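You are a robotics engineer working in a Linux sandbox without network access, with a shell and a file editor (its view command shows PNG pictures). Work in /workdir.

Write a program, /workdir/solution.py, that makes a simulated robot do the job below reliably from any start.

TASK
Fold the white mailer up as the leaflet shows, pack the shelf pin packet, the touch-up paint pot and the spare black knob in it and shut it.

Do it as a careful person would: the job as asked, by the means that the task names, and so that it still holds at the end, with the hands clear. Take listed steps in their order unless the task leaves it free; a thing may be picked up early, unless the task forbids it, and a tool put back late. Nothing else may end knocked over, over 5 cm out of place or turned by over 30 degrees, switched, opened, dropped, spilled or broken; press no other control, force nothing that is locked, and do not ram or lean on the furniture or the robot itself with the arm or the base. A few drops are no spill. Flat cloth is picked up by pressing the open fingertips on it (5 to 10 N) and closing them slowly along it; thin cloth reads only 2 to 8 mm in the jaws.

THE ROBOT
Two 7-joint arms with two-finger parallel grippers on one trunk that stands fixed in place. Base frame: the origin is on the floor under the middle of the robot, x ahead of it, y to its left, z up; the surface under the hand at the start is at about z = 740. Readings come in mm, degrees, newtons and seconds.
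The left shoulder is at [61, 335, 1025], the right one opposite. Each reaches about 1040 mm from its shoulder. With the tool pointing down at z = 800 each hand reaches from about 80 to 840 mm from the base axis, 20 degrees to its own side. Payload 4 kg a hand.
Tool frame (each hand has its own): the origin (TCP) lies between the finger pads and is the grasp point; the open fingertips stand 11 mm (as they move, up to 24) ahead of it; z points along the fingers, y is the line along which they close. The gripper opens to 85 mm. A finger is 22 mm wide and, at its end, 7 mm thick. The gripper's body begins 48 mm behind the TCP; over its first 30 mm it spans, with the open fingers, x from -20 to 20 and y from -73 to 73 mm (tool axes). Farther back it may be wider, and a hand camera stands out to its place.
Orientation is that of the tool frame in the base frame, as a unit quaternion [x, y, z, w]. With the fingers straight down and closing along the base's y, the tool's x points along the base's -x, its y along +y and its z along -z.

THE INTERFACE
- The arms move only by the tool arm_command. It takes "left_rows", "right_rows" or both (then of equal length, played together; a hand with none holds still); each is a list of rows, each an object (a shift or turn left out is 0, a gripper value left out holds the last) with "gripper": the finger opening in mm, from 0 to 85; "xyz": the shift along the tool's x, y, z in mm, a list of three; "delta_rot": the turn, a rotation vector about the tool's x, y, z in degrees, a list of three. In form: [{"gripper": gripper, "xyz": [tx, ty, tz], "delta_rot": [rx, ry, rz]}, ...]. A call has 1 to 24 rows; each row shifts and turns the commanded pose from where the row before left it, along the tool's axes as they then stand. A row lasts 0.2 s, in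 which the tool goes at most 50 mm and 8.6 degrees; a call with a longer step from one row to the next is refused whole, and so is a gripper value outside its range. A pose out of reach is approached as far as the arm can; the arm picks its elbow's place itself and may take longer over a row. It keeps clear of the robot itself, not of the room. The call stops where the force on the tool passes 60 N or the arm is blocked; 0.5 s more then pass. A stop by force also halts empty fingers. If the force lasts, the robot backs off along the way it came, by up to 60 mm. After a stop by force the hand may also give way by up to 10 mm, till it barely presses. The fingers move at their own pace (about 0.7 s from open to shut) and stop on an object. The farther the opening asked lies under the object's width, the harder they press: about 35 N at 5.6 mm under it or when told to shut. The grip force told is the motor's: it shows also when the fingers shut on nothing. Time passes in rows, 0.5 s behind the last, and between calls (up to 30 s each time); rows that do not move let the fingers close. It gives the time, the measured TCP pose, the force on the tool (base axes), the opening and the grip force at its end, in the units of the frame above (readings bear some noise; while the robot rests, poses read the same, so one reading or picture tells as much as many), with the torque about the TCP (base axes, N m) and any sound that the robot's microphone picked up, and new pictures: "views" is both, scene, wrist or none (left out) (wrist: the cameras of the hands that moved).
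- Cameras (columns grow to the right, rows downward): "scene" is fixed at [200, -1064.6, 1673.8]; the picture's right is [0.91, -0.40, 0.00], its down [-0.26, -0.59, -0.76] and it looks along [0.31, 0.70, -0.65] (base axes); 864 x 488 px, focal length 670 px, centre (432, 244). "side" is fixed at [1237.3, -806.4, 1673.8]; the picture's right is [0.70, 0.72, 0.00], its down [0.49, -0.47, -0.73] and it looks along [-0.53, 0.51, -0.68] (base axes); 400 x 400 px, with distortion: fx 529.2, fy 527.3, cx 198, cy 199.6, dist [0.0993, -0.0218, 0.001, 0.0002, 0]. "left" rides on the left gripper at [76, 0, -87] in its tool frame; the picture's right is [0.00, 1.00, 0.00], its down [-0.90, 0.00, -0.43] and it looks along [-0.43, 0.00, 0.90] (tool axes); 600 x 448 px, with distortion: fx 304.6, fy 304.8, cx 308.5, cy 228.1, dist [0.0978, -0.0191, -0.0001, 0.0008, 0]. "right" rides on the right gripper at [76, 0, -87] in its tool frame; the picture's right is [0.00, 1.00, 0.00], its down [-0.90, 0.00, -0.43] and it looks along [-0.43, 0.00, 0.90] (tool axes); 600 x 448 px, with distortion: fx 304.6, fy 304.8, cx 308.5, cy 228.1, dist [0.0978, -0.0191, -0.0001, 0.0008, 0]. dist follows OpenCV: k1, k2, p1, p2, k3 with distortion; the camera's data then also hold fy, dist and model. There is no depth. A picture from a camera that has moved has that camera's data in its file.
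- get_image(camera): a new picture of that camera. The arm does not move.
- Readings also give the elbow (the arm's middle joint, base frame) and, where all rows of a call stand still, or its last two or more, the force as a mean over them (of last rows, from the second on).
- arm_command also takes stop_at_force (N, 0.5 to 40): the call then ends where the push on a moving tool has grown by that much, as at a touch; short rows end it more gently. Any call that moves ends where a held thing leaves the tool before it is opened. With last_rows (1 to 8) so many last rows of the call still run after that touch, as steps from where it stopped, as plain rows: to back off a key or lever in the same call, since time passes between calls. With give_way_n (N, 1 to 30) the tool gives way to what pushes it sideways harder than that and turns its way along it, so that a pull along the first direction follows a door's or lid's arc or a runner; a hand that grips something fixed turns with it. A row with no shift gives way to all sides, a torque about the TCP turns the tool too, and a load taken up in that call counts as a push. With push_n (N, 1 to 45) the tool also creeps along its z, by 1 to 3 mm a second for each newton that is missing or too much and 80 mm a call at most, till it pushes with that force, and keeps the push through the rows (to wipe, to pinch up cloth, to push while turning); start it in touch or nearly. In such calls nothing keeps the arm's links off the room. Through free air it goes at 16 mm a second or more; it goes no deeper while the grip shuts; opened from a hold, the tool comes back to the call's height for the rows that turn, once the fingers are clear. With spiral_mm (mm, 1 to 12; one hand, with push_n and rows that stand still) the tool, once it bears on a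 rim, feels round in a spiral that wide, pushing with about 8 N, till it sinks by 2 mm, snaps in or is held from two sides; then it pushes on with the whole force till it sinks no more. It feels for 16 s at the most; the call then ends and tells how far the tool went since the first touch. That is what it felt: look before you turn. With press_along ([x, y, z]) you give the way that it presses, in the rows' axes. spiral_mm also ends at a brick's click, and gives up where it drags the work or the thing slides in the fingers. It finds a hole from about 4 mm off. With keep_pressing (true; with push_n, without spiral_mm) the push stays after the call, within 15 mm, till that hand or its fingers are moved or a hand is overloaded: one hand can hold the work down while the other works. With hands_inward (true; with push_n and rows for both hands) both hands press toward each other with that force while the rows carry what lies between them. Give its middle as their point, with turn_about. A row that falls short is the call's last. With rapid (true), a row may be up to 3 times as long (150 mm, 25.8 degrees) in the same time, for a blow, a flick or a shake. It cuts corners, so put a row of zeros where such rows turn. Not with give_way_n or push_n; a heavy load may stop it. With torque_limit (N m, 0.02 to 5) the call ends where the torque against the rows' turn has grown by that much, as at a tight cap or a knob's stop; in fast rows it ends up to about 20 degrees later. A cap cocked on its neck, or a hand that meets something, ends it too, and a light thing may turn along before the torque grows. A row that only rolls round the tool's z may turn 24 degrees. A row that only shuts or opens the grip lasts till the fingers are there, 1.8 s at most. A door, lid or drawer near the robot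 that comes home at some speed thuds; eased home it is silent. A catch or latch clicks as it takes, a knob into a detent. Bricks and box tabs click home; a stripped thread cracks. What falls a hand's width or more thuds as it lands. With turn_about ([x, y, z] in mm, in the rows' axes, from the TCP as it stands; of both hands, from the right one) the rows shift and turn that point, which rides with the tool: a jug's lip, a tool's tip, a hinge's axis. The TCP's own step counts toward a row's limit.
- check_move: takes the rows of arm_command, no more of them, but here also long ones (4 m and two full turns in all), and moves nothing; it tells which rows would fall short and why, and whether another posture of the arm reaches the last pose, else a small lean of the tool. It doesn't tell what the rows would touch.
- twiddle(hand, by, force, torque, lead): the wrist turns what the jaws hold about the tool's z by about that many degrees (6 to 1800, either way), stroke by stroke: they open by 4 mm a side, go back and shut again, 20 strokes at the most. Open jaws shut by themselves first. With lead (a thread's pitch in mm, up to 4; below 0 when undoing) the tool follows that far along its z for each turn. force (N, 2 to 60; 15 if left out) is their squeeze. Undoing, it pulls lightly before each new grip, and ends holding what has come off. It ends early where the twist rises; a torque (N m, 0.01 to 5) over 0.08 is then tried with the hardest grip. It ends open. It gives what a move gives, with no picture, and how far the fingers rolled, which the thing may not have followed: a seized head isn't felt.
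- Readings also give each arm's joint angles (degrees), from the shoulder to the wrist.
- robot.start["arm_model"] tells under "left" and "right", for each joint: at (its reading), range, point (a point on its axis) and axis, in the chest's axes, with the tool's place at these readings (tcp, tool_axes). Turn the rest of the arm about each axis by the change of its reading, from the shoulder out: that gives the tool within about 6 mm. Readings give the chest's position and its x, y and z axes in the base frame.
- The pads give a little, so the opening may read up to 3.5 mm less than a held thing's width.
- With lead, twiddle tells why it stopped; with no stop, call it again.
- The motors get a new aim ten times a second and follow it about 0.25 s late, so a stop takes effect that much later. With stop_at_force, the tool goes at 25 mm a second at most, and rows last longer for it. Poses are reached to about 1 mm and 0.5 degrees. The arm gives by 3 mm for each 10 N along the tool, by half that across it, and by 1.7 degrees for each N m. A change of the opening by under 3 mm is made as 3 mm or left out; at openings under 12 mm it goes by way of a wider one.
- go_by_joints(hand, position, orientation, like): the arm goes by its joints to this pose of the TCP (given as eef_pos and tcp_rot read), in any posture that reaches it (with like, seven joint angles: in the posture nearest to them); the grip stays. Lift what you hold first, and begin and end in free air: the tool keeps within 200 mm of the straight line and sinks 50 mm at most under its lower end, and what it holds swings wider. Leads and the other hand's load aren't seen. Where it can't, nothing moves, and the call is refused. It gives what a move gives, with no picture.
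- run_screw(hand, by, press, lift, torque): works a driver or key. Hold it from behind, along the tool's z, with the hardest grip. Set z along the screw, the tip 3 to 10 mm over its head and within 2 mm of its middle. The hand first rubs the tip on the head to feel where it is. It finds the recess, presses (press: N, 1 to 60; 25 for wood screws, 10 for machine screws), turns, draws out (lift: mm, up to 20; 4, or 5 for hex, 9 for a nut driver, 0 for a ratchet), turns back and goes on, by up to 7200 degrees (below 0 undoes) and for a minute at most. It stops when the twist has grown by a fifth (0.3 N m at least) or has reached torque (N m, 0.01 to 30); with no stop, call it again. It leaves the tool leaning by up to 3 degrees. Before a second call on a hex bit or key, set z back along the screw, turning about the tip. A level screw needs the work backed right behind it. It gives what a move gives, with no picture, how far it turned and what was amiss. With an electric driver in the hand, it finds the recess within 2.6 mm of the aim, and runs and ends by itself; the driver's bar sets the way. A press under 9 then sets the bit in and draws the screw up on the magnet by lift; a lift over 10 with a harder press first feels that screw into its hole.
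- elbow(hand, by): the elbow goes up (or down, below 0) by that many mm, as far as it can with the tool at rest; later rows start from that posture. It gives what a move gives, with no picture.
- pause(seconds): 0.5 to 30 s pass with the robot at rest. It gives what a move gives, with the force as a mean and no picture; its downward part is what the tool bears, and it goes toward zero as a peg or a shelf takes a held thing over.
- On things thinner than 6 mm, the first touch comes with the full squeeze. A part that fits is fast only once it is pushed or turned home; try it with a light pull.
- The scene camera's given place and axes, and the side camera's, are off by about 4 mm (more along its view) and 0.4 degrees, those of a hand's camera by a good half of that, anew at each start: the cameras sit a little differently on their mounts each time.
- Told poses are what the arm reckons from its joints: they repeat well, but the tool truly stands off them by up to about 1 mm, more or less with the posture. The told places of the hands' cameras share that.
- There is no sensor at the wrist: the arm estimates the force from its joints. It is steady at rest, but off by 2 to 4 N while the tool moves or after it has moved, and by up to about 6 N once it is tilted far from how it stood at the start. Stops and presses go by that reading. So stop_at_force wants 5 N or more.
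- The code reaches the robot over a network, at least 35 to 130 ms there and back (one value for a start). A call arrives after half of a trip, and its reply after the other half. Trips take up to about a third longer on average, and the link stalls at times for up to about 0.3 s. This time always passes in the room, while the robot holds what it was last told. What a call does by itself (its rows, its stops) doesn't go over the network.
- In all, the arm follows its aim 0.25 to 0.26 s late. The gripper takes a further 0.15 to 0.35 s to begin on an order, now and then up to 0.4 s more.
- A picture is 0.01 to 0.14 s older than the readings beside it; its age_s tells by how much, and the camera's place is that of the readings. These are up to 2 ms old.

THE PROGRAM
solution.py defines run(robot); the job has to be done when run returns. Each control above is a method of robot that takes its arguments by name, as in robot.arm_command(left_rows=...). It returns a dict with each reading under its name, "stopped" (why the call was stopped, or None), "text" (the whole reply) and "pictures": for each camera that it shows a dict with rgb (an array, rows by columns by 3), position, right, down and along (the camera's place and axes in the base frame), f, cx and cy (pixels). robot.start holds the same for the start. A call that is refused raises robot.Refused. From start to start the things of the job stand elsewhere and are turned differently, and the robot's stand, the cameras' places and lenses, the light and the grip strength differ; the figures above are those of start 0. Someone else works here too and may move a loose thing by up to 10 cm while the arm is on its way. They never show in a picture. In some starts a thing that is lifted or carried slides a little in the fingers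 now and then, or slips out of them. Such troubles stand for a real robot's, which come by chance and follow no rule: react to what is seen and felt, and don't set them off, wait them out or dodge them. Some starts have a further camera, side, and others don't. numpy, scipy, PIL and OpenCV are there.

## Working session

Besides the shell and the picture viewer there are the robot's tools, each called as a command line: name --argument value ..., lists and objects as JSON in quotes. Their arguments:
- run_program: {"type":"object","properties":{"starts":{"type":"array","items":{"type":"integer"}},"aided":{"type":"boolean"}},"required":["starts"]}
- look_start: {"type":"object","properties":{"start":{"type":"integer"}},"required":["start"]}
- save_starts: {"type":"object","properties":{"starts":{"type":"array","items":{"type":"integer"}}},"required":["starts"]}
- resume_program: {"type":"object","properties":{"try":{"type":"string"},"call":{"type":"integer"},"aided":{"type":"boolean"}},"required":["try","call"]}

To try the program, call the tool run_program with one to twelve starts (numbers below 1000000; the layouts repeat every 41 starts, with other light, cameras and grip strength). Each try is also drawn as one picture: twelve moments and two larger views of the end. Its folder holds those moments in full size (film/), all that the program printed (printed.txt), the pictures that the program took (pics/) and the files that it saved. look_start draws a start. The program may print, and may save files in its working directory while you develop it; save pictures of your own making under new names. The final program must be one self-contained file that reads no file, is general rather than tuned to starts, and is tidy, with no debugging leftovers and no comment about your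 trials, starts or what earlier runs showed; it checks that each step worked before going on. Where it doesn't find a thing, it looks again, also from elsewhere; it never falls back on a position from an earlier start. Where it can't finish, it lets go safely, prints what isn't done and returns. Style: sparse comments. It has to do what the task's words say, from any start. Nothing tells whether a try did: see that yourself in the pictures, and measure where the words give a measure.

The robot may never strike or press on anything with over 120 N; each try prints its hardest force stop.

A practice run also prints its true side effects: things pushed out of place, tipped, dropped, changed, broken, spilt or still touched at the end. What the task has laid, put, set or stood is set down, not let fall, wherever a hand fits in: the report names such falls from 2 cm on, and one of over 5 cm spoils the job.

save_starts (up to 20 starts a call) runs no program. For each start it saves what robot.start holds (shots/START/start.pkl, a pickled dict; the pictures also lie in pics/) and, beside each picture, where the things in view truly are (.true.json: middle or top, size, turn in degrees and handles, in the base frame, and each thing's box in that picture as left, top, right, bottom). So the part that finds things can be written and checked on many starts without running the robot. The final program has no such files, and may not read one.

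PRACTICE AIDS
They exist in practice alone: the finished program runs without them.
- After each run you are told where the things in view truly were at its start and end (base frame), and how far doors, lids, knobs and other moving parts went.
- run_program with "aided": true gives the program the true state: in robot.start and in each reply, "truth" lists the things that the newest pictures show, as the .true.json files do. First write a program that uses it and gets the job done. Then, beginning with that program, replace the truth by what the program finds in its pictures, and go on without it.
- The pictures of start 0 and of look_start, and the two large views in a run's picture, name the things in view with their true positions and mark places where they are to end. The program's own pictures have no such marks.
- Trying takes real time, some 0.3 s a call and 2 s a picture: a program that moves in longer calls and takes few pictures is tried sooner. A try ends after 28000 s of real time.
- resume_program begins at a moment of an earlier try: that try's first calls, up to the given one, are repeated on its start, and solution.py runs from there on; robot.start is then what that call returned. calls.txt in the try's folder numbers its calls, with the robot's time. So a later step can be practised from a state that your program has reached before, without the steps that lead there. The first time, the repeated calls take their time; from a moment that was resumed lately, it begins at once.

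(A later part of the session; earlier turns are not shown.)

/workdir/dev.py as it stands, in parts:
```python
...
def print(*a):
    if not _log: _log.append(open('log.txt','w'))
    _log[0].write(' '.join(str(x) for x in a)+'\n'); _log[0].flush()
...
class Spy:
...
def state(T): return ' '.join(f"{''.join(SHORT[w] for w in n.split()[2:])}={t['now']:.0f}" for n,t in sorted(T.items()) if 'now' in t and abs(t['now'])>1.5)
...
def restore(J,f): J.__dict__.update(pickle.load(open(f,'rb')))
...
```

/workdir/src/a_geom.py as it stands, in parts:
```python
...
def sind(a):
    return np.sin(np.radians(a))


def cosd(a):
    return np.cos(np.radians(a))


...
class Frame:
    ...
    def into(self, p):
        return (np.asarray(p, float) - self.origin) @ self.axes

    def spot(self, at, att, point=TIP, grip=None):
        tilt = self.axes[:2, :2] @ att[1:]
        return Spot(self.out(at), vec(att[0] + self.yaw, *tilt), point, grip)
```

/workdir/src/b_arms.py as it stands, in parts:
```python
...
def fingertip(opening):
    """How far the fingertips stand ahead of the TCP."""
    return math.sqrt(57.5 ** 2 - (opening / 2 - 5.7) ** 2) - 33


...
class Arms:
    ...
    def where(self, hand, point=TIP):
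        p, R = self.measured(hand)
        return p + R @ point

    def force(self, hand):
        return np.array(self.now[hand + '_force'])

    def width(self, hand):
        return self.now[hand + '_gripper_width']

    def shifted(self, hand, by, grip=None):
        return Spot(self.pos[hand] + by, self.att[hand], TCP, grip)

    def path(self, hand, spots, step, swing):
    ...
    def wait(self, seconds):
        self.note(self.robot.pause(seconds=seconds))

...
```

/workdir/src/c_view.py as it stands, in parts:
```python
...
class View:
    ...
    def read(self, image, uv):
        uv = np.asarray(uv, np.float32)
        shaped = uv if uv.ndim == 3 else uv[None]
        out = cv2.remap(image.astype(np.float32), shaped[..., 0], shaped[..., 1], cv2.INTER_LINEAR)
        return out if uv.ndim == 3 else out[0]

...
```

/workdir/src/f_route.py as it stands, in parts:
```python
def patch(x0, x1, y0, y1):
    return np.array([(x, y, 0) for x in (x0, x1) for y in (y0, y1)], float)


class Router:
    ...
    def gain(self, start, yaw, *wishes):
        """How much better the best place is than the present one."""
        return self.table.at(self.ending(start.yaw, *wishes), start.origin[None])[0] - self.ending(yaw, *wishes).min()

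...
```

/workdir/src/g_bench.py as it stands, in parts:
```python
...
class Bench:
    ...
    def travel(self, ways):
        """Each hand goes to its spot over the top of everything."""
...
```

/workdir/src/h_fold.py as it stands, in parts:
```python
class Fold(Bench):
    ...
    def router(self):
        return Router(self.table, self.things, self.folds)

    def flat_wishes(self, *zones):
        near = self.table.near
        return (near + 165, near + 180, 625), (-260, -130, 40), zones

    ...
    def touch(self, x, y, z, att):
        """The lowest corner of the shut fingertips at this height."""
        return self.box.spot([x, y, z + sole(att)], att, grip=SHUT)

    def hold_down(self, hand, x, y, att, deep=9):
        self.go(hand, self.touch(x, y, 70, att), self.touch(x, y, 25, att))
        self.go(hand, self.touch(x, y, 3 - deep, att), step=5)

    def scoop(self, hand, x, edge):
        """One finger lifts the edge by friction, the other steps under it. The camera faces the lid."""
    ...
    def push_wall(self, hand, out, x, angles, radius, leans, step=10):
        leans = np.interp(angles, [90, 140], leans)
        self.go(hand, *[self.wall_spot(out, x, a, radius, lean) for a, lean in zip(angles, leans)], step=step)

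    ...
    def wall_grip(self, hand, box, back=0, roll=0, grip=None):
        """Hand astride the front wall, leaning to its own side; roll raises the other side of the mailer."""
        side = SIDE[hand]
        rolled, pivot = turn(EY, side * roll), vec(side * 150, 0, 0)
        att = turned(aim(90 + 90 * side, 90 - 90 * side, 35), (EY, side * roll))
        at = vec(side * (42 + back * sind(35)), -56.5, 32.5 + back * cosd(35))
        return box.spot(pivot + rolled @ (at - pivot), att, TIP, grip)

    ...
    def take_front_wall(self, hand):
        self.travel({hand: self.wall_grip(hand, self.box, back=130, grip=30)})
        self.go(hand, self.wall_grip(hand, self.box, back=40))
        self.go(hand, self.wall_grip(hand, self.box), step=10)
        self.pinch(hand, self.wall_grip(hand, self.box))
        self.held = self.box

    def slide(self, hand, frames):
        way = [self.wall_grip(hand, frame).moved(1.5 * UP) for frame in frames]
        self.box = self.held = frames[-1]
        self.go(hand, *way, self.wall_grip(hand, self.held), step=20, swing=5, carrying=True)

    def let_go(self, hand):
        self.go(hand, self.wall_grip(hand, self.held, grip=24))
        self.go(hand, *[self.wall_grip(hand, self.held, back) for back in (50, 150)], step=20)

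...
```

View /workdir/runs/056_start0/film.png

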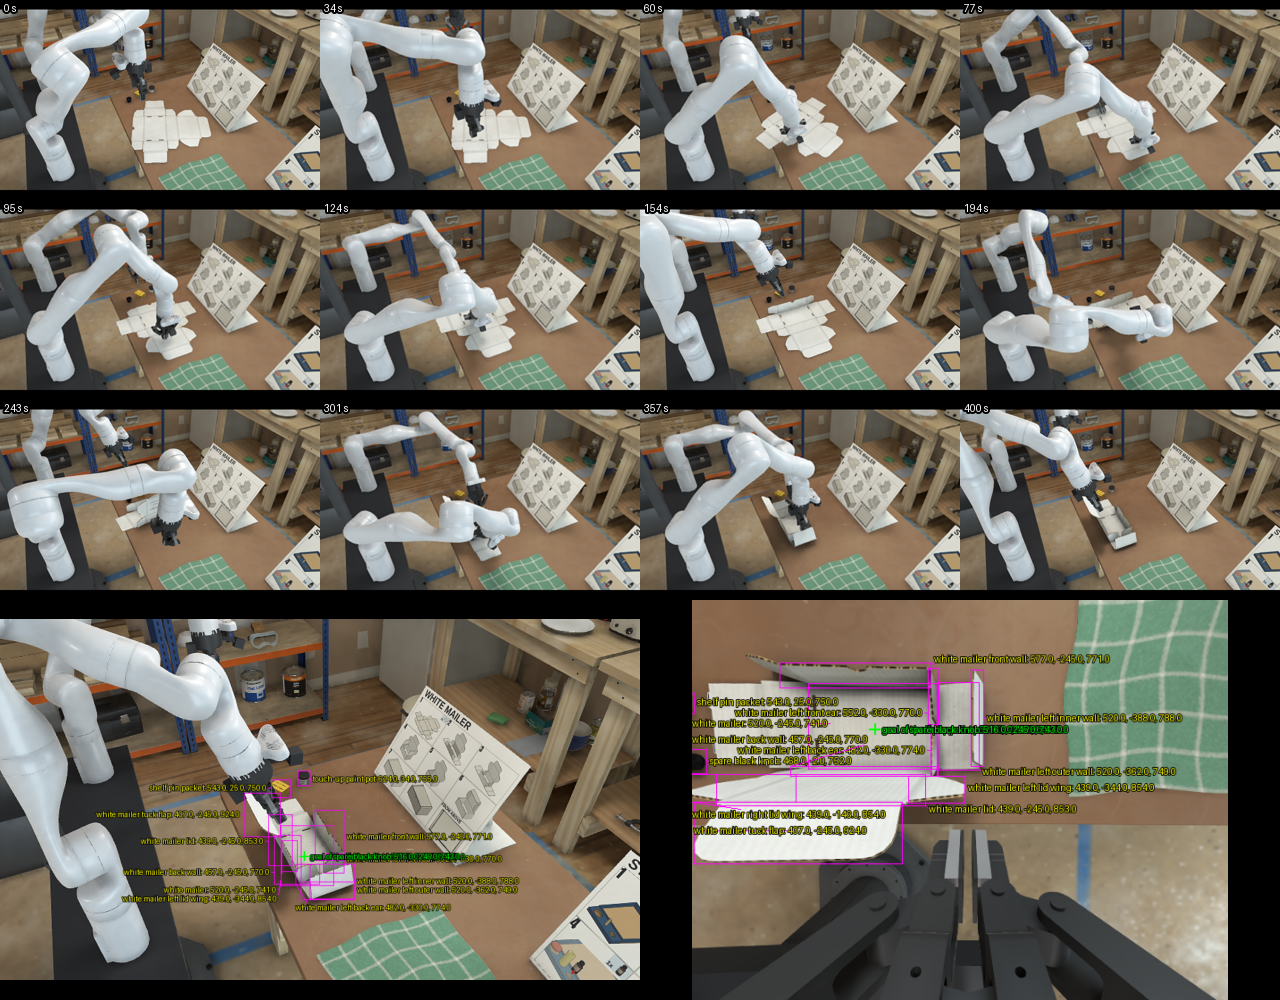

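```bash
cd /workdir && sed -n '136,180p' tmp/old_fold.py; sed -n '118,137p' runs/056_start0/calls.txt | tr '\n' ';'
```

```text
    def fold_flap(self, hand, hinge, most):
        outward = self.box.axes @ vec(SIDE[hand], 0, 0)
        start = self.flap_spot(hinge, -10, 30)
        self.go(hand, Spot(start.at + 50 * outward + 100 * UP, start.att, grip=SHUT), Spot(start.at + 20 * outward, start.att))
        self.go(hand, self.flap_spot(hinge, -10, 15), *[self.flap_spot(hinge, a) for a in np.linspace(0, most, 13)], step=10)
        self.arms.wait(7)
        self.note('flap')
        self.go(hand, *[self.flap_spot(hinge, a) for a in np.linspace(145, 70, 6)], step=12)
        self.go(hand, self.arms.shifted(hand, 80 * outward + 60 * UP))

    def ear(self, hand, end):
        self.fold_flap(hand, vec(SIDE[hand] * 85, end * 58, 18), 165 if end > 0 else 160)

    def side_wall(self, hand, holder):
        side = SIDE[hand]

        def at(place, lean, grip=SHUT):
            return self.roll_spot(side, place, lean, grip)

        def rising(a, grip):
            return at([88.3 + 106 * cosd(a) + 6 * sind(a), 1.5 + 106 * sind(a) - 6 * cosd(a)], 45, grip)

        def rolling(a, grip):
            return at([85 - 45 * sind(a) + 6 * cosd(a), 60 + 45 * cosd(a) + 3 * sind(a)],
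                      np.interp(a, [20, 110], [45, 5]), grip)

        self.arms.move({hand: [at([245, 110], 45)], holder: [self.wall_grip(-side, roll=r) for r in (2, 4, 6, 8)]})
        self.go(hand, at([240, 22], 45))
        self.go(hand, at([192, 22], 45), step=10)
        self.go(holder, self.wall_grip(-side), step=5, swing=2)
        self.go(hand, *[rising(a, SHUT) for a in range(20, 61, 8)], *[rising(60, 52)] * 3,
                *[rising(a, 52) for a in range(68, 101, 8)], *[rolling(a, 52) for a in range(30, 121, 10)], step=10)
        self.go(hand, *[self.box.spot([side * (93 - grip / 2), 0, z], aim(270), grip=grip)
                        for grip, z in ((44, 29), (36, 23), (28, 18), (20, 16))], step=3, swing=2)
        self.go(hand, self.box.spot([side * 85, 0, 16], aim(270), grip=0))
        self.note('shut')
        self.go(hand, self.box.spot([side * 85, 0, 16], aim(270), grip=24))
        self.go(hand, self.box.spot([side * 85, 0, 80], aim(270)), step=20)
        self.go(hand, self.box.spot([side * 85, 0, 80], aim(270), grip=SHUT))
        self.note('free')
        self.go(hand, self.box.spot([side * 85, 0, 53], aim(270)), step=3)
        self.note('pressed')
        self.lift(hand, 80)

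    def let_go(self, hand):
118 319.6 s get_image;119 322.6 s arm_command;120 324.0 s arm_command;121 325.2 s arm_command;122 326.8 s arm_command;123 328.1 s arm_command;124 333.5 s arm_command;125 338.5 s arm_command;126 342.1 s arm_command;127 343.3 s arm_command;128 344.9 s arm_command;129 346.1 s arm_command;130 347.5 s arm_command;131 349.4 s arm_command;132 350.4 s arm_command;133 352.0 s arm_command;134 354.2 s arm_command;135 355.9 s arm_command;136 357.3 s arm_command;137 359.3 s arm_command;
```

```bash
cd /workdir && cat > solution.py <<'EOF'
import sys; sys.path.insert(0,'/workdir')
from dev import *
from dev import print
def run(robot):
    robot=Spy(robot); self=J=Job(robot); restore(J,'/workdir/runs/056_start0/state_118.pkl'); A=J.arms
    hand='right'; side, holder = SIDE[hand], OTHER[hand]
    J.go(holder,J.wall_grip(holder,J.held))
    def s(tag):
        robot.get_image(camera='side'); T=robot.T; B=J.box
        print(tag,B.into(A.where(hand)),A.force(hand)@B.axes,'base',B.into(T['white mailer']['centre']),T['white mailer'].get('tilt'),[round(T['white mailer left '+n]['now']) for n in('outer wall','wall top','inner wall')])
    try:
        def at(outward, z, lean, grip=SHUT):
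            point = vec(0, side * (grip / 2 + 3.75), fingertip(grip))
            return self.box.spot([side * outward, 0, z], aim(270, 90 - 90 * side, lean), point, grip)
        def rising(a, grip):
            return at(88.3 + 106 * cosd(a) + 6 * sind(a), 1.5 + 106 * sind(a) - 6 * cosd(a), 45, grip)
        def rolling(a):
            return at(85 - 45 * sind(a) + 6 * cosd(a), 60 + 45 * cosd(a) + 3 * sind(a), np.interp(a, [20, 110], [45, 5]), 52)
        self.travel({hand: at(245, 110, 45)})
        self.go(holder, *[self.wall_grip(holder, self.held, roll=r) for r in (2, 4, 6, 8)], carrying=True)
        self.go(hand, at(240, 22, 45))
        self.go(hand, at(192, 22, 45), step=10); s('under')
        self.go(holder, self.wall_grip(holder, self.held), step=5, swing=2); s('down')
        for a in range(20,61,8): self.go(hand,rising(a,SHUT),step=10); s(a)
        self.go(hand,*[rising(60,52)]*3); s('open')
        for a in range(68,101,8): self.go(hand,rising(a,52),step=10); s(a)
    except Exception: print(traceback.format_exc()[-900:])
EOF
```

```text
(no output)
```

resume_program --try "056_start0" --call 118 --aided true

```text
start 0: the program ran to its end; ended at 342 s after 32 calls; force stops 0; side effects: spares box front is still touched; spares box left inner is still touched; picture: runs/057_start0/film.png
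truly, at the start (base frame, mm): white mailer middle [521.0, -255.0, 741.0], turned -112.0 degrees; shelf pin packet middle [543.0, 25.0, 750.0], turned 117.0 degrees; white mailer inside top [525.0, -257.0, 743.0], turned -112.0 degrees; touch-up paint pot middle [624.0, 34.0, 755.0], turned -65.0 degrees; spare black knob middle [468.0, -2.0, 752.0], turned -15.0 degrees; white mailer right front ear middle [401.0, -325.0, 741.0], turned to -0.0 degrees (shut 90.0, open 0.0); white mailer right outer wall middle [476.0, -364.0, 741.0], turned to -0.0 degrees (shut 90.0, open 0.0); white mailer right wall top middle [464.0, -395.0, 741.0], turned to 0.0 degrees (shut 90.0, open 0.0); white mailer right inner wall middle [451.0, -425.0, 741.0], turned to 0.0 degrees (shut 90.0, open 0.0); white mailer front wall middle [442.0, -223.0, 741.0], turned to 0.0 degrees (shut 90.0, open 0.0); white mailer right back ear middle [557.0, -389.0, 741.0], turned to 0.0 degrees (shut 90.0, open 0.0); white mailer left front ear middle [484.0, -121.0, 741.0], turned to -0.0 degrees (shut 90.0, open 0.0); white mailer back wall middle [601.0, -288.0, 741.0], turned to -0.0 degrees (shut 90.0, open 0.0); white mailer left inner wall middle [590.0, -86.0, 741.0], turned to 0.0 degrees (shut 90.0, open 0.0); white mailer left wall top middle [578.0, -116.0, 741.0], turned to 0.0 degrees (shut 90.0, open 0.0); white mailer right lid wing middle [642.0, -412.0, 741.0], turned to 0.0 degrees (shut 90.0, open 0.0)
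truly, at the end (base frame, mm): white mailer middle [520.0, -245.0, 743.0], turned 90.0 degrees; shelf pin packet middle [543.0, 25.0, 750.0], turned 117.0 degrees; white mailer inside top [516.0, -245.0, 744.0], turned 90.0 degrees; touch-up paint pot middle [624.0, 34.0, 755.0], turned -65.0 degrees; spare black knob middle [468.0, -2.0, 752.0], turned -15.0 degrees; white mailer left inner wall middle [518.0, -322.0, 837.0], turned to 7.3 degrees (shut 90.0, open 0.0); white mailer left wall top middle [519.0, -331.0, 806.0], turned to 8.6 degrees (shut 90.0, open 0.0); white mailer right front ear middle [584.0, -136.0, 771.0], turned to -18.1 degrees (shut 90.0, open 0.0); white mailer front wall middle [576.0, -245.0, 772.0], turned to 89.7 degrees (shut 90.0, open 0.0); white mailer left outer wall middle [519.0, -332.0, 773.0], turned to 90.5 degrees (shut 90.0, open 0.0); white mailer left back ear middle [480.0, -329.0, 776.0], turned to 91.3 degrees (shut 90.0, open 0.0); white mailer left front ear middle [551.0, -327.0, 772.0], turned to 94.6 degrees (shut 90.0, open 0.0); white mailer left lid wing middle [436.0, -342.0, 854.0], turned to 0.7 degrees (shut 90.0, open 0.0); white mailer right outer wall middle [520.0, -127.0, 742.0], turned to 0.9 degrees (shut 90.0, open 0.0); white mailer right wall top middle [520.0, -94.0, 743.0], turned to 1.2 degrees (shut 90.0, open 0.0); white mailer back wall middle [456.0, -244.0, 771.0], turned to 76.7 degrees (shut 90.0, open 0.0)
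truly, parts that move: white mailer right front ear turns from 90 (shut) to 0 (open) degrees: -0 at the start, -37.1 to 1.4 on the way, -18.1 at the end; white mailer right outer wall turns from 90 (shut) to 0 (open) degrees: -0 at the start, -0.3 to 4.4 on the way, 0.9 at the end; white mailer right wall top turns from 90 (shut) to 0 (open) degrees: 0 at the start, -0.7 to 1.8 on the way, 1.2 at the end; white mailer right inner wall turns from 90 (shut) to 0 (open) degrees: 0 at the start, -0.1 to 1.5 on the way, 1.5 at the end; white mailer front wall turns from 90 (shut) to 0 (open) degrees: 0 at the start, 0 to 149 on the way, 89.7 at the end; white mailer right back ear turns from 90 (shut) to 0 (open) degrees: 0 at the start, -20.9 to 0.8 on the way, -8.4 at the end; white mailer left front ear turns from 90 (shut) to 0 (open) degrees: -0 at the start, -37.1 to 159.8 on the way, 94.6 at the end; white mailer back wall turns from 90 (shut) to 0 (open) degrees: -0 at the start, -0.2 to 145.2 on the way, 76.7 at the end
```

```bash
cd /workdir && ./L; ./M -c 4 -s 1 -b 80,130,380,330 'runs/057*/pics/*side.png'
```

```text
under [-196.4   -0.5   18.2] [-0.7  0.6 -0.3] base [ 2.  0. 21.] 9 [1, 0, 0]
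down [-196.3   -0.3   17.9] [-0.7  0.7 -0.8] base [0. 0. 3.] 1 [14, 8, 7]
20 [-194.2    0.3   28.5] [-0.3 -0.9 -0.1] base [0. 0. 3.] 1 [18, 8, 7]
28 [-189.1    0.2   41.9] [-0.9 -0.5 -0.8] base [0. 0. 3.] 1 [24, 8, 7]
36 [-182.1    0.6   55.1] [-0.3  0.4 -0.7] base [0. 0. 3.] 1 [31, 8, 7]
44 [-172.6    0.3   67.2] [-0.3 -0.6 -0.2] base [0. 0. 3.] 1 [39, 7, 7]
52 [-163.     0.4   77. ] [-0.6  0.2  0. ] base [0. 0. 3.] 1 [46, 7, 6]
60 [-150.6    0.    86.4] [-1.1  0.5  0.8] base [0. 0. 3.] 1 [54, 7, 6]
open [-165.8    0.1   66.7] [-0.5 -0.2  0.8] base [0. 0. 3.] 1 [55, 6, 5]
68 [-152.6    0.3   74.3] [-0.8 -0.4  0.6] base [-0.  1.  3.] 1 [62, 6, 5]
76 [-138.2    0.4   79.7] [-0.7  0.3  0.7] base [0. 0. 3.] 1 [70, 6, 5]
84 [-124.4    0.3   83.1] [-0.3  0.5  0.6] base [0. 0. 3.] 1 [77, 6, 5]
92 [-109.2    0.9   84.4] [ 0.3  0.9 -0.5] base [0. 0. 3.] 1 [85, 6, 5]
100 [-94.9   0.6  83.6] [-1.7 -0.3  0.6] base [0. 0. 3.] 1 [90, 9, 7]
14 (1200, 800)
```

View /workdir/tmp/m.png

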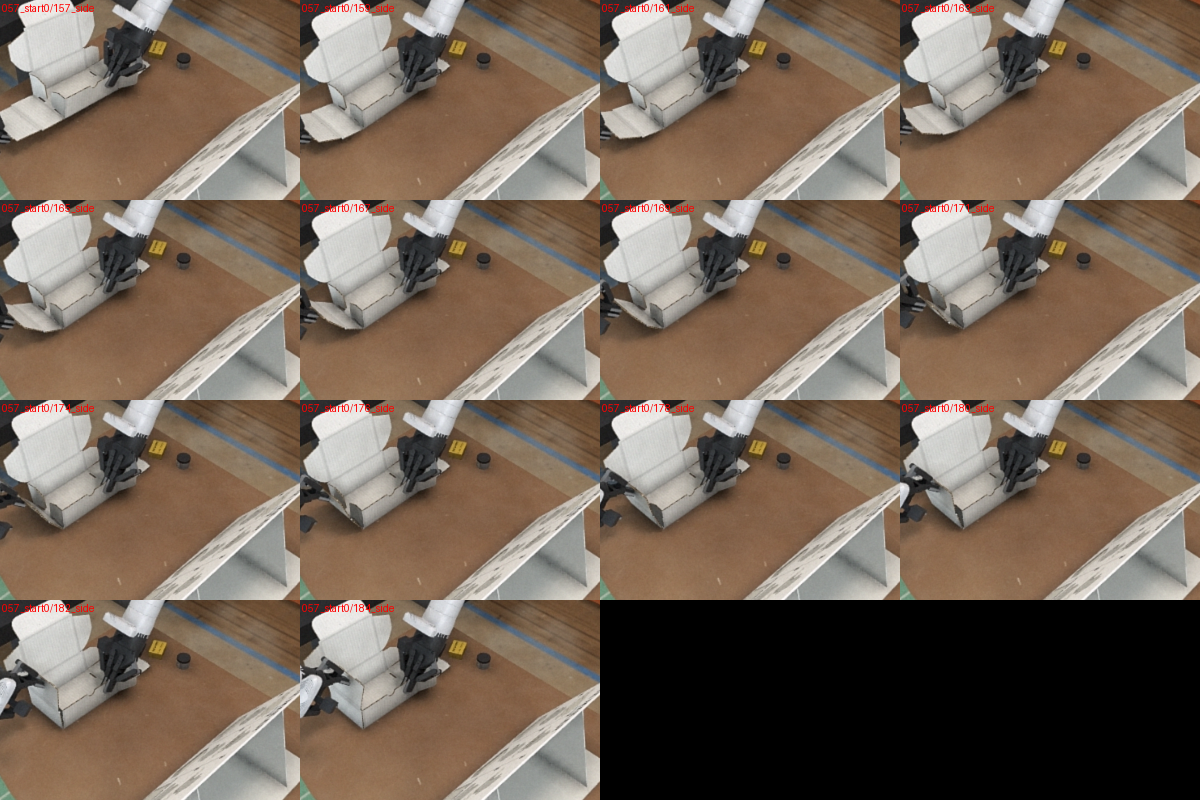

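```bash
cd /workdir && python - <<'EOF'
s=open('solution.py').read()
i=s.index("        self.go(hand, at(192"); j=s.index("    except")
s=s[:i]+"""        self.go(hand, at(192, 22, 45), step=10)
        self.go(holder, self.wall_grip(holder, self.held), step=5, swing=2)
        self.go(hand, *[rising(a, SHUT) for a in range(20, 61, 8)], *[rising(60, 52)] * 3, *[rising(a, 52) for a in range(68, 101, 8)],step=10)
        for a in range(30,121,15): self.go(hand,rolling(a),step=10); s(a)
        for grip, z in ((44, 29), (36, 23), (28, 18), (20, 16)):
            self.go(hand,self.box.spot([side * (93 - grip / 2), 0, z], aim(270), grip=grip), step=3, swing=2); s(grip)
        def at(y, z, grip=None):
            return self.box.spot([SIDE[hand] * 85, y, z], aim(270), grip=grip)
        self.go(hand, at(0, 16), step=10); s('mid')
        self.go(hand, at(0, 16, 0)); s('shut %.1f'%A.width(hand))
        self.go(hand, at(0, 16, 24)); s('open')
        self.go(hand, at(0, 80), step=20); s('up')
"""+s[j:]
s=s.replace("'base',B.into(T['white mailer']['centre']),T['white mailer'].get('tilt'),","").replace("'inner wall')]","'inner wall','back ear','front ear')],round(T['white mailer back wall']['now'])").replace("camera='side')","camera='side'); robot.get_image(camera='left')")
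open('solution.py','w').write(s)
EOF
```

```text
(no output)
```

resume_program --try "056_start0" --call 118 --aided true

```text
start 0: the program ran to its end; ended at 355 s after 54 calls; force stops 0; side effects: spares box front is still touched; picture: runs/058_start0/film.png
truly, at the start (base frame, mm): white mailer middle [521.0, -255.0, 741.0], turned -112.0 degrees; shelf pin packet middle [543.0, 25.0, 750.0], turned 117.0 degrees; white mailer inside top [525.0, -257.0, 743.0], turned -112.0 degrees; touch-up paint pot middle [624.0, 34.0, 755.0], turned -65.0 degrees; spare black knob middle [468.0, -2.0, 752.0], turned -15.0 degrees; white mailer right front ear middle [401.0, -325.0, 741.0], turned to -0.0 degrees (shut 90.0, open 0.0); white mailer right outer wall middle [476.0, -364.0, 741.0], turned to -0.0 degrees (shut 90.0, open 0.0); white mailer right wall top middle [464.0, -395.0, 741.0], turned to 0.0 degrees (shut 90.0, open 0.0); white mailer right inner wall middle [451.0, -425.0, 741.0], turned to 0.0 degrees (shut 90.0, open 0.0); white mailer front wall middle [442.0, -223.0, 741.0], turned to 0.0 degrees (shut 90.0, open 0.0); white mailer right back ear middle [557.0, -389.0, 741.0], turned to 0.0 degrees (shut 90.0, open 0.0); white mailer left front ear middle [484.0, -121.0, 741.0], turned to -0.0 degrees (shut 90.0, open 0.0); white mailer back wall middle [601.0, -288.0, 741.0], turned to -0.0 degrees (shut 90.0, open 0.0); white mailer left inner wall middle [590.0, -86.0, 741.0], turned to 0.0 degrees (shut 90.0, open 0.0); white mailer left wall top middle [578.0, -116.0, 741.0], turned to 0.0 degrees (shut 90.0, open 0.0); white mailer right lid wing middle [642.0, -412.0, 741.0], turned to 0.0 degrees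 (shut 90.0, open 0.0)
truly, at the end (base frame, mm): white mailer middle [520.0, -245.0, 742.0], turned 90.0 degrees; shelf pin packet middle [543.0, 25.0, 750.0], turned 117.0 degrees; white mailer inside top [516.0, -245.0, 743.0], turned 90.0 degrees; touch-up paint pot middle [624.0, 34.0, 755.0], turned -65.0 degrees; white mailer left inner wall middle [520.0, -344.0, 808.0], turned to 67.3 degrees (shut 90.0, open 0.0); white mailer right front ear middle [584.0, -136.0, 771.0], turned to -18.0 degrees (shut 90.0, open 0.0); white mailer front wall middle [577.0, -245.0, 771.0], turned to 89.8 degrees (shut 90.0, open 0.0); white mailer left wall top middle [521.0, -370.0, 791.0], turned to 34.2 degrees (shut 90.0, open 0.0); white mailer left lid wing middle [444.0, -344.0, 854.0], turned to 0.7 degrees (shut 90.0, open 0.0); white mailer left back ear middle [484.0, -331.0, 774.0], turned to 87.9 degrees (shut 90.0, open 0.0); white mailer left front ear middle [552.0, -330.0, 770.0], turned to 90.0 degrees (shut 90.0, open 0.0); white mailer left outer wall middle [521.0, -352.0, 765.0], turned to 51.7 degrees (shut 90.0, open 0.0); white mailer right outer wall middle [520.0, -127.0, 743.0], turned to 0.6 degrees (shut 90.0, open 0.0); white mailer lid middle [443.0, -245.0, 854.0], turned to 0.2 degrees (shut 90.0, open 0.0); white mailer right wall top middle [520.0, -94.0, 743.0], turned to 1.2 degrees (shut 90.0, open 0.0); white mailer back wall middle [458.0, -245.0, 771.0], turned to 79.8 degrees (shut 90.0, open 0.0)
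truly, parts that move: white mailer right front ear turns from 90 (shut) to 0 (open) degrees: -0 at the start, -18.1 to -0 on the way, -18 at the end; white mailer right outer wall turns from 90 (shut) to 0 (open) degrees: -0 at the start, -0 to 4.4 on the way, 0.6 at the end; white mailer right wall top turns from 90 (shut) to 0 (open) degrees: 0 at the start, -0.5 to 1.8 on the way, 1.2 at the end; white mailer right inner wall turns from 90 (shut) to 0 (open) degrees: 0 at the start, 0 to 1.5 on the way, 1.5 at the end; white mailer front wall turns from 90 (shut) to 0 (open) degrees: 0 at the start, 0 to 90 on the way, 89.8 at the end; white mailer right back ear turns from 90 (shut) to 0 (open) degrees: 0 at the start, -8.5 to 0 on the way, -8.4 at the end; white mailer left front ear turns from 90 (shut) to 0 (open) degrees: -0 at the start, -0 to 94.7 on the way, 90 at the end; white mailer back wall turns from 90 (shut) to 0 (open) degrees: -0 at the start, -0 to 80.5 on the way, 79.8 at the end
```

```bash
cd /workdir && ./L; ./M -c 5 -s 1.6 -b 70,160,220,300 'runs/058*/pics/*side.png'
```

```text
30 [-88.7   0.4  79.3] [-1.3  0.7  2.5] [91, 15, 13, 91, 95] 77
45 [-80.9   0.2  74.9] [-2.6 -1.1  1.7] [91, 31, 14, 92, 95] 77
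60 [-74.1   0.5  68.7] [-2.6  1.2  1.7] [91, 47, 13, 94, 95] 77
75 [-70.2   0.3  61.7] [-1.   0.6  2.9] [91, 62, 12, 97, 95] 77
90 [-68.5   0.2  53. ] [-1.5 -0.5  4.6] [91, 66, 26, 98, 95] 77
105 [-69.3   0.1  45.4] [-1.7 -0.3  4.4] [91, 66, 43, 98, 95] 78
120 [-71.7   0.7  34.7] [ 0.2 -0.8  4. ] [90, 61, 63, 96, 95] 78
44 [-71.1  -0.1  30. ] [-0.2 -0.5  3. ] [89, 60, 75, 92, 95] 78
36 [-74.8   0.5  24.4] [ 1.  -0.9  5.1] [88, 57, 90, 89, 95] 78
28 [-77.1   0.   20.1] [2.8 1.1 6.7] [89, 54, 103, 89, 93] 78
20 [-82.6   0.1  17.3] [1.1 0.3 6.3] [89, 51, 111, 89, 90] 79
mid [-82.9   0.1  16.6] [ 4.1 -1.1  4.7] [90, 53, 120, 90, 90] 79
shut 9.3 [-85.1   0.3  15.8] [0.4 0.  1.2] [90, 56, 123, 90, 90] 80
open [-84.7   0.1  16.1] [ 0.9 -1.   1.1] [90, 51, 118, 90, 90] 80
up [-84.7  -0.2  80.4] [ 0.3 -0.4  1.1] [52, 34, 67, 88, 90] 80
15 (1200, 672)
```

View /workdir/tmp/m.png

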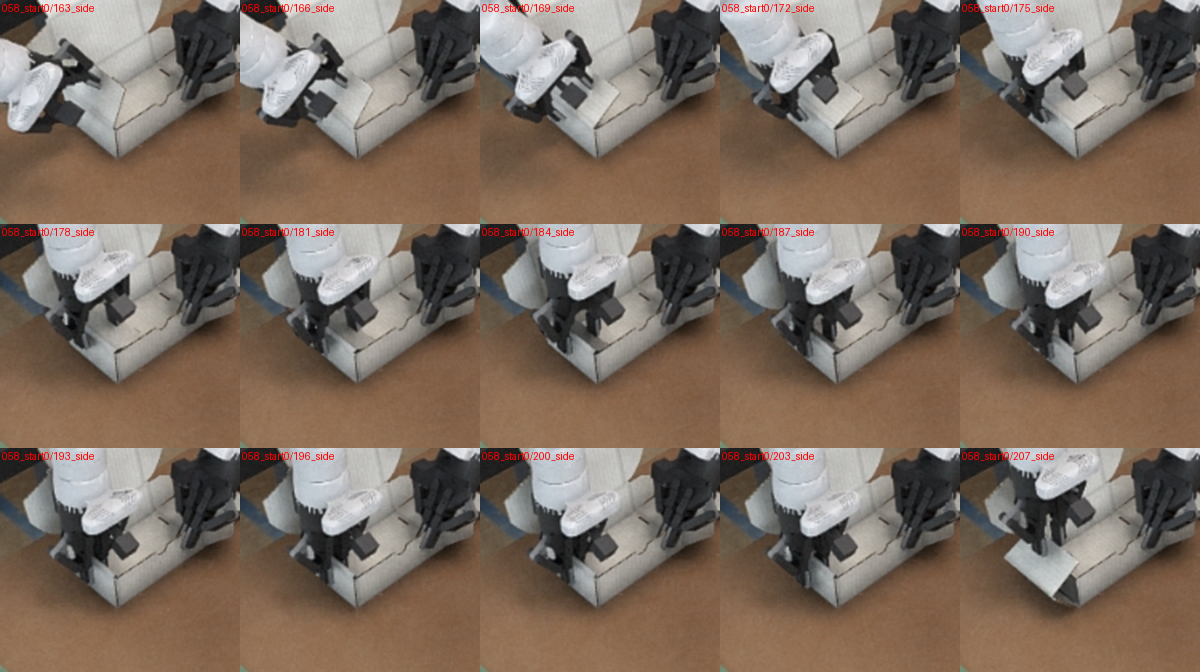

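```bash
cd /workdir && python - <<'EOF'
s=open('solution.py').read()
i=s.index("        for a in range(30,121,15)"); j=s.index("    except")
s=s[:i]+"""        self.go(hand,*[rolling(a) for a in range(30,121,10)],step=10)
        self.go(hand, *[self.box.spot([side * (93 - grip / 2), 0, z], aim(270), grip=grip)
                        for grip, z in ((44, 29), (36, 25), (28, 23), (20, 23))], step=3, swing=2); s('in')
        def at(y, z, grip=None):
            return self.box.spot([SIDE[hand] * 85, y, z], aim(270), grip=grip)
        self.go(hand, at(0, 23), step=10)
        self.go(hand, at(0, 23, 9)); s('shut %.1f %.1f'%(A.width(hand),A.now[hand+'_gripper_force']))
        for z in (19,15,11,7): self.go(hand, at(0, z),step=2); s(z)
        self.go(hand, at(0, 18),step=3); s('eased')
        self.go(hand, at(0, 18, 24)); s('open')
        self.go(hand, at(0, 80), step=20); s('up')
"""+s[j:]
s=s.replace("; robot.get_image(camera='left')","")
open('solution.py','w').write(s)
EOF
```

```text
(no output)
```

resume_program --try "056_start0" --call 118 --aided true

```text
start 0: the program ran to its end; ended at 359 s after 31 calls; force stops 0; side effects: spares box front is still touched; picture: runs/059_start0/film.png
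truly, at the start (base frame, mm): white mailer middle [521.0, -255.0, 741.0], turned -112.0 degrees; shelf pin packet middle [543.0, 25.0, 750.0], turned 117.0 degrees; white mailer inside top [525.0, -257.0, 743.0], turned -112.0 degrees; touch-up paint pot middle [624.0, 34.0, 755.0], turned -65.0 degrees; spare black knob middle [468.0, -2.0, 752.0], turned -15.0 degrees; white mailer right front ear middle [401.0, -325.0, 741.0], turned to -0.0 degrees (shut 90.0, open 0.0); white mailer right outer wall middle [476.0, -364.0, 741.0], turned to -0.0 degrees (shut 90.0, open 0.0); white mailer right wall top middle [464.0, -395.0, 741.0], turned to 0.0 degrees (shut 90.0, open 0.0); white mailer right inner wall middle [451.0, -425.0, 741.0], turned to 0.0 degrees (shut 90.0, open 0.0); white mailer front wall middle [442.0, -223.0, 741.0], turned to 0.0 degrees (shut 90.0, open 0.0); white mailer right back ear middle [557.0, -389.0, 741.0], turned to 0.0 degrees (shut 90.0, open 0.0); white mailer left front ear middle [484.0, -121.0, 741.0], turned to -0.0 degrees (shut 90.0, open 0.0); white mailer back wall middle [601.0, -288.0, 741.0], turned to -0.0 degrees (shut 90.0, open 0.0); white mailer left inner wall middle [590.0, -86.0, 741.0], turned to 0.0 degrees (shut 90.0, open 0.0); white mailer left wall top middle [578.0, -116.0, 741.0], turned to 0.0 degrees (shut 90.0, open 0.0); white mailer right lid wing middle [642.0, -412.0, 741.0], turned to 0.0 degrees (shut 90.0, open 0.0)
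truly, at the end (base frame, mm): white mailer middle [520.0, -244.0, 742.0], turned 90.0 degrees; shelf pin packet middle [543.0, 25.0, 750.0], turned 117.0 degrees; white mailer inside top [516.0, -244.0, 744.0], turned 90.0 degrees; touch-up paint pot middle [624.0, 34.0, 755.0], turned -65.0 degrees; white mailer left inner wall middle [519.0, -343.0, 807.0], turned to 71.3 degrees (shut 90.0, open 0.0); white mailer right front ear middle [584.0, -136.0, 771.0], turned to -18.0 degrees (shut 90.0, open 0.0); white mailer front wall middle [576.0, -244.0, 772.0], turned to 89.4 degrees (shut 90.0, open 0.0); white mailer left wall top middle [519.0, -369.0, 792.0], turned to 32.0 degrees (shut 90.0, open 0.0); white mailer left lid wing middle [444.0, -343.0, 855.0], turned to 0.7 degrees (shut 90.0, open 0.0); white mailer left front ear middle [551.0, -329.0, 771.0], turned to 89.8 degrees (shut 90.0, open 0.0); white mailer left back ear middle [483.0, -330.0, 774.0], turned to 88.0 degrees (shut 90.0, open 0.0); white mailer left outer wall middle [520.0, -351.0, 765.0], turned to 51.8 degrees (shut 90.0, open 0.0); white mailer right outer wall middle [520.0, -126.0, 742.0], turned to 0.7 degrees (shut 90.0, open 0.0); white mailer lid middle [444.0, -244.0, 854.0], turned to 0.3 degrees (shut 90.0, open 0.0); white mailer right wall top middle [520.0, -93.0, 743.0], turned to 1.2 degrees (shut 90.0, open 0.0); white mailer back wall middle [458.0, -244.0, 771.0], turned to 80.7 degrees (shut 90.0, open 0.0)
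truly, parts that move: white mailer right front ear turns from 90 (shut) to 0 (open) degrees: -0 at the start, -18.1 to -0 on the way, -18 at the end; white mailer right outer wall turns from 90 (shut) to 0 (open) degrees: -0 at the start, -0 to 4.4 on the way, 0.7 at the end; white mailer right wall top turns from 90 (shut) to 0 (open) degrees: 0 at the start, -0.5 to 1.8 on the way, 1.2 at the end; white mailer right inner wall turns from 90 (shut) to 0 (open) degrees: 0 at the start, 0 to 1.5 on the way, 1.5 at the end; white mailer front wall turns from 90 (shut) to 0 (open) degrees: 0 at the start, 0 to 90 on the way, 89.4 at the end; white mailer right back ear turns from 90 (shut) to 0 (open) degrees: 0 at the start, -8.5 to 0 on the way, -8.4 at the end; white mailer left front ear turns from 90 (shut) to 0 (open) degrees: -0 at the start, -0 to 94.7 on the way, 89.8 at the end; white mailer back wall turns from 90 (shut) to 0 (open) degrees: -0 at the start, -0 to 81.4 on the way, 80.7 at the end
```

```bash
cd /workdir && ./L
```

```text
in [-80.4  -0.6  26.2] [ 4.  -1.  11.2] [89, 51, 111, 89, 91] 78
shut 11.2 12.2 [-84.5   0.4  22.9] [1.2 0.  0.5] [90, 53, 123, 90, 90] 80
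19 [-84.6   0.2  18.5] [ 2.3 -1.1  0.5] [90, 57, 122, 90, 90] 81
15 [-84.6  -0.1  18.3] [3.2 0.  5.6] [90, 58, 121, 90, 90] 81
11 [-84.4  -0.1  17.8] [ 2.8  2.  14.1] [90, 59, 120, 90, 90] 81
7 [-84.4  -0.2  17.7] [ 2.4  4.2 21. ] [90, 60, 120, 90, 90] 81
eased [-85.1   0.1  18.1] [ 0.4 -0.4  2.2] [90, 60, 120, 90, 90] 81
open [-84.9   0.1  18.6] [ 0.8 -0.5  1.2] [90, 54, 114, 90, 90] 81
up [-85.   -0.1  81. ] [ 0.8 -0.1  1.6] [52, 32, 71, 88, 90] 81
```

```bash
cd /workdir && cat > solution.py <<'EOF'
import sys; sys.path.insert(0,'/workdir')
from dev import *
from dev import print
def run(robot):
    robot=Spy(robot); self=J=Job(robot); restore(J,'/workdir/runs/056_start0/state_058.pkl'); A=J.arms
    def s(tag):
        robot.get_image(camera='side'); T=robot.T; B=J.box
        print(tag,A.now['time'],A.force('right')@B.axes,'base',B.into(T['white mailer']['centre']),T['white mailer']['yaw'],state(T))
    try:
        wishes = self.flat_wishes((patch(-20, 60, 265, 322), 3, 1))
        if self.router().gain(self.box, 180, *wishes) > 60:
            self.take_front_wall('left')
            self.slide('left', self.router().way(self.box, 180, *wishes))
            self.let_go('left'); print('slid',self.box.origin)
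        S, leaning = self.box.spot, aim(90, 0, 38)
        self.travel({'left': S([20, -15, 110], leaning, grip=SHUT), 'right': S([20, 290, 120], aim(90), grip=40)})
        self.hold_down('left', 20, -15, leaning, 13)
        self.scoop('right', 20, 278); s('scooped')
        self.go('left', self.touch(20, -15, -1, leaning), step=3)
        self.go('left', self.touch(20, -15, 14, leaning), step=0.75)
        self.go('left', self.arms.shifted('left', UP * 30))
        self.hold_down('left', 140, 0, leaning, 15); s('held')
        self.push_wall('right', 1, 20, np.linspace(15, 100, 18), 202, (48, 48), step=20); s(100)
        self.push_wall('right', 1, 20, np.linspace(95, 68, 6), 202, (52, 52), step=20); s(68)
        self.push_wall('right', 1, 50, [68], 80, (52, 32), step=14); s('low')
        self.push_wall('right', 1, 50, np.linspace(68, 128, 9), 80, (52, 32), step=14); s(128)
        self.push_wall('right', 1, 50, np.linspace(135, 158, 4), 80, (52, 32), step=14); s(158)
        self.arms.wait(20); s('waited')
        self.push_wall('right', 1, 50, np.linspace(150, 60, 10), 80, (52, 32), step=20); s('off')
        for k in range(4): A.wait(30); s('wait')
    except Exception: print(traceback.format_exc()[-900:])
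EOF
```

```text
(no output)
```

resume_program --try "056_start0" --call 58 --aided true

```text
start 0: the program ran to its end; ended at 347 s after 38 calls; force stops 0; side effects: spares box right side is still touched; spares box right roll is still touched; spares box right inner is still touched; picture: runs/060_start0/film.png
truly, at the start (base frame, mm): white mailer middle [521.0, -255.0, 741.0], turned -112.0 degrees; shelf pin packet middle [543.0, 25.0, 750.0], turned 117.0 degrees; white mailer inside top [525.0, -257.0, 743.0], turned -112.0 degrees; touch-up paint pot middle [624.0, 34.0, 755.0], turned -65.0 degrees; spare black knob middle [468.0, -2.0, 752.0], turned -15.0 degrees; white mailer right front ear middle [401.0, -325.0, 741.0], turned to -0.0 degrees (shut 90.0, open 0.0); white mailer right outer wall middle [476.0, -364.0, 741.0], turned to -0.0 degrees (shut 90.0, open 0.0); white mailer right wall top middle [464.0, -395.0, 741.0], turned to 0.0 degrees (shut 90.0, open 0.0); white mailer right inner wall middle [451.0, -425.0, 741.0], turned to 0.0 degrees (shut 90.0, open 0.0); white mailer front wall middle [442.0, -223.0, 741.0], turned to 0.0 degrees (shut 90.0, open 0.0); white mailer right back ear middle [557.0, -389.0, 741.0], turned to 0.0 degrees (shut 90.0, open 0.0); white mailer left front ear middle [484.0, -121.0, 741.0], turned to -0.0 degrees (shut 90.0, open 0.0); white mailer back wall middle [601.0, -288.0, 741.0], turned to -0.0 degrees (shut 90.0, open 0.0); white mailer left inner wall middle [590.0, -86.0, 741.0], turned to 0.0 degrees (shut 90.0, open 0.0); white mailer left wall top middle [578.0, -116.0, 741.0], turned to 0.0 degrees (shut 90.0, open 0.0); white mailer right lid wing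 middle [642.0, -412.0, 741.0], turned to 0.0 degrees (shut 90.0, open 0.0)
truly, at the end (base frame, mm): white mailer middle [570.0, -164.0, 742.0], turned -178.0 degrees; shelf pin packet middle [543.0, 25.0, 750.0], turned 117.0 degrees; white mailer inside top [570.0, -168.0, 743.0], turned -178.0 degrees; touch-up paint pot middle [624.0, 34.0, 755.0], turned -65.0 degrees; spare black knob middle [468.0, -2.0, 752.0], turned -15.0 degrees; white mailer right wall top middle [419.0, -169.0, 741.0], turned to -0.4 degrees (shut 90.0, open 0.0); white mailer right inner wall middle [387.0, -170.0, 741.0], turned to 0.5 degrees (shut 90.0, open 0.0); white mailer right outer wall middle [452.0, -168.0, 741.0], turned to -0.0 degrees (shut 90.0, open 0.0); white mailer right back ear middle [465.0, -234.0, 770.0], turned to -27.3 degrees (shut 90.0, open 0.0); white mailer right front ear middle [460.0, -101.0, 769.0], turned to -18.0 degrees (shut 90.0, open 0.0); white mailer right lid wing middle [473.0, -218.0, 856.0], turned to 0.7 degrees (shut 90.0, open 0.0); white mailer back wall middle [572.0, -220.0, 771.0], turned to 92.6 degrees (shut 90.0, open 0.0); white mailer lid middle [572.0, -215.0, 855.0], turned to 0.3 degrees (shut 90.0, open 0.0); white mailer tuck flap middle [572.0, -211.0, 936.0], turned to 1.1 degrees (shut 90.0, open 0.0); white mailer front wall middle [569.0, -106.0, 771.0], turned to 85.3 degrees (shut 90.0, open 0.0); white mailer left lid wing middle [670.0, -212.0, 856.0], turned to 0.7 degrees (shut 90.0, open 0.0)
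truly, parts that move: white mailer right front ear turns from 90 (shut) to 0 (open) degrees: -0 at the start, -37.1 to 1.4 on the way, -18 at the end; white mailer right outer wall turns from 90 (shut) to 0 (open) degrees: -0 at the start, -0.3 to 1.5 on the way, -0 at the end; white mailer right wall top turns from 90 (shut) to 0 (open) degrees: 0 at the start, -0.4 to 1.2 on the way, -0.4 at the end; white mailer right inner wall turns from 90 (shut) to 0 (open) degrees: 0 at the start, -0.1 to 0.5 on the way, 0.5 at the end; white mailer front wall turns from 90 (shut) to 0 (open) degrees: 0 at the start, 0 to 149 on the way, 85.3 at the end; white mailer right back ear turns from 90 (shut) to 0 (open) degrees: 0 at the start, -51.1 to 0.8 on the way, -27.3 at the end; white mailer left front ear turns from 90 (shut) to 0 (open) degrees: -0 at the start, -37.1 to 0.4 on the way, -18.2 at the end; white mailer back wall turns from 90 (shut) to 0 (open) degrees: -0 at the start, -0.2 to 153.9 on the way, 92.6 at the end
```

```bash
cd /workdir && ./L; ./M -c 4 -s 1 -b 60,80,360,330 'runs/060*/pics/*side.png'
```

```text
scooped 174.3 [-1.2  0.9 -0.4] base [-4.  -0.1  1. ] 178.0 bw=8 fw=88 Lfe=-18 lid=6 Rfe=-18 tuck=2
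held 187.1 [-0.3  0.9 -0.2] base [-2.9 -4.1  2. ] 179.0 bw=7 fw=88 Lfe=-18 lid=6 Rfe=-18 tuck=2
100 192.7 [0.6 0.9 1.3] base [ -4.8 -11.1   2. ] -178.0 bw=89 fw=88 Lfe=-18 lid=10 Rfe=-18 tuck=4
68 194.5 [0.3 1.1 1.3] base [ -4.8 -11.1   2. ] -178.0 bw=62 fw=88 Lfe=-18 lid=4 Rfe=-18 tuck=2
low 197.0 [ 0.8 -0.7  0.9] base [ -4.8 -11.1   2. ] -178.0 bw=61 fw=88 Lfe=-18 lid=2 Rfe=-18
128 199.4 [1.1 2.6 2.3] base [ -4.8 -11.1   1. ] -178.0 bw=122 fw=88 Lfe=-18 lid=2 Rfe=-18
   lag #25 push_wall right [-0.2 -6.6 11.6] 34 [-29  53 -43 104   3  32 -93]
158 200.9 [ 7.2 12.5 30.7] base [ -4.8 -11.1   1. ] -178.0 bw=144 fw=88 Lfe=-18 lid=6 Rbe=-10 Rfe=-18
waited 221.6 [ 3.5  2.3 10.9] base [ -4.8 -11.1   1. ] -178.0 bw=154 fw=85 Lbe=-51 Lfe=-18 lid=-3 Rbe=-51 Rfe=-18
off 224.2 [ 0.3 -0.6 -0.2] base [ -4.8 -11.1   2. ] -178.0 bw=93 fw=85 Lbe=-51 Lfe=-18 Rbe=-27 Rfe=-18
wait 254.9 [ 0.3  0.2 -0.5] base [ -4.8 -11.1   2. ] -178.0 bw=93 fw=85 Lbe=-51 Lfe=-18 Rbe=-27 Rfe=-18
wait 285.6 [ 0.2  0.1 -0.5] base [ -4.8 -11.1   2. ] -178.0 bw=93 fw=85 Lbe=-51 Lfe=-18 Rbe=-27 Rfe=-18
wait 316.2 [ 0.3  0.2 -0.5] base [ -4.8 -11.1   2. ] -178.0 bw=93 fw=85 Lbe=-51 Lfe=-18 Rbe=-27 Rfe=-18
wait 346.9 [ 0.3  0.1 -0.4] base [ -4.8 -11.1   2. ] -178.0 bw=93 fw=85 Lbe=-51 Lfe=-18 Rbe=-27 Rfe=-18
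13 (1200, 1000)
```

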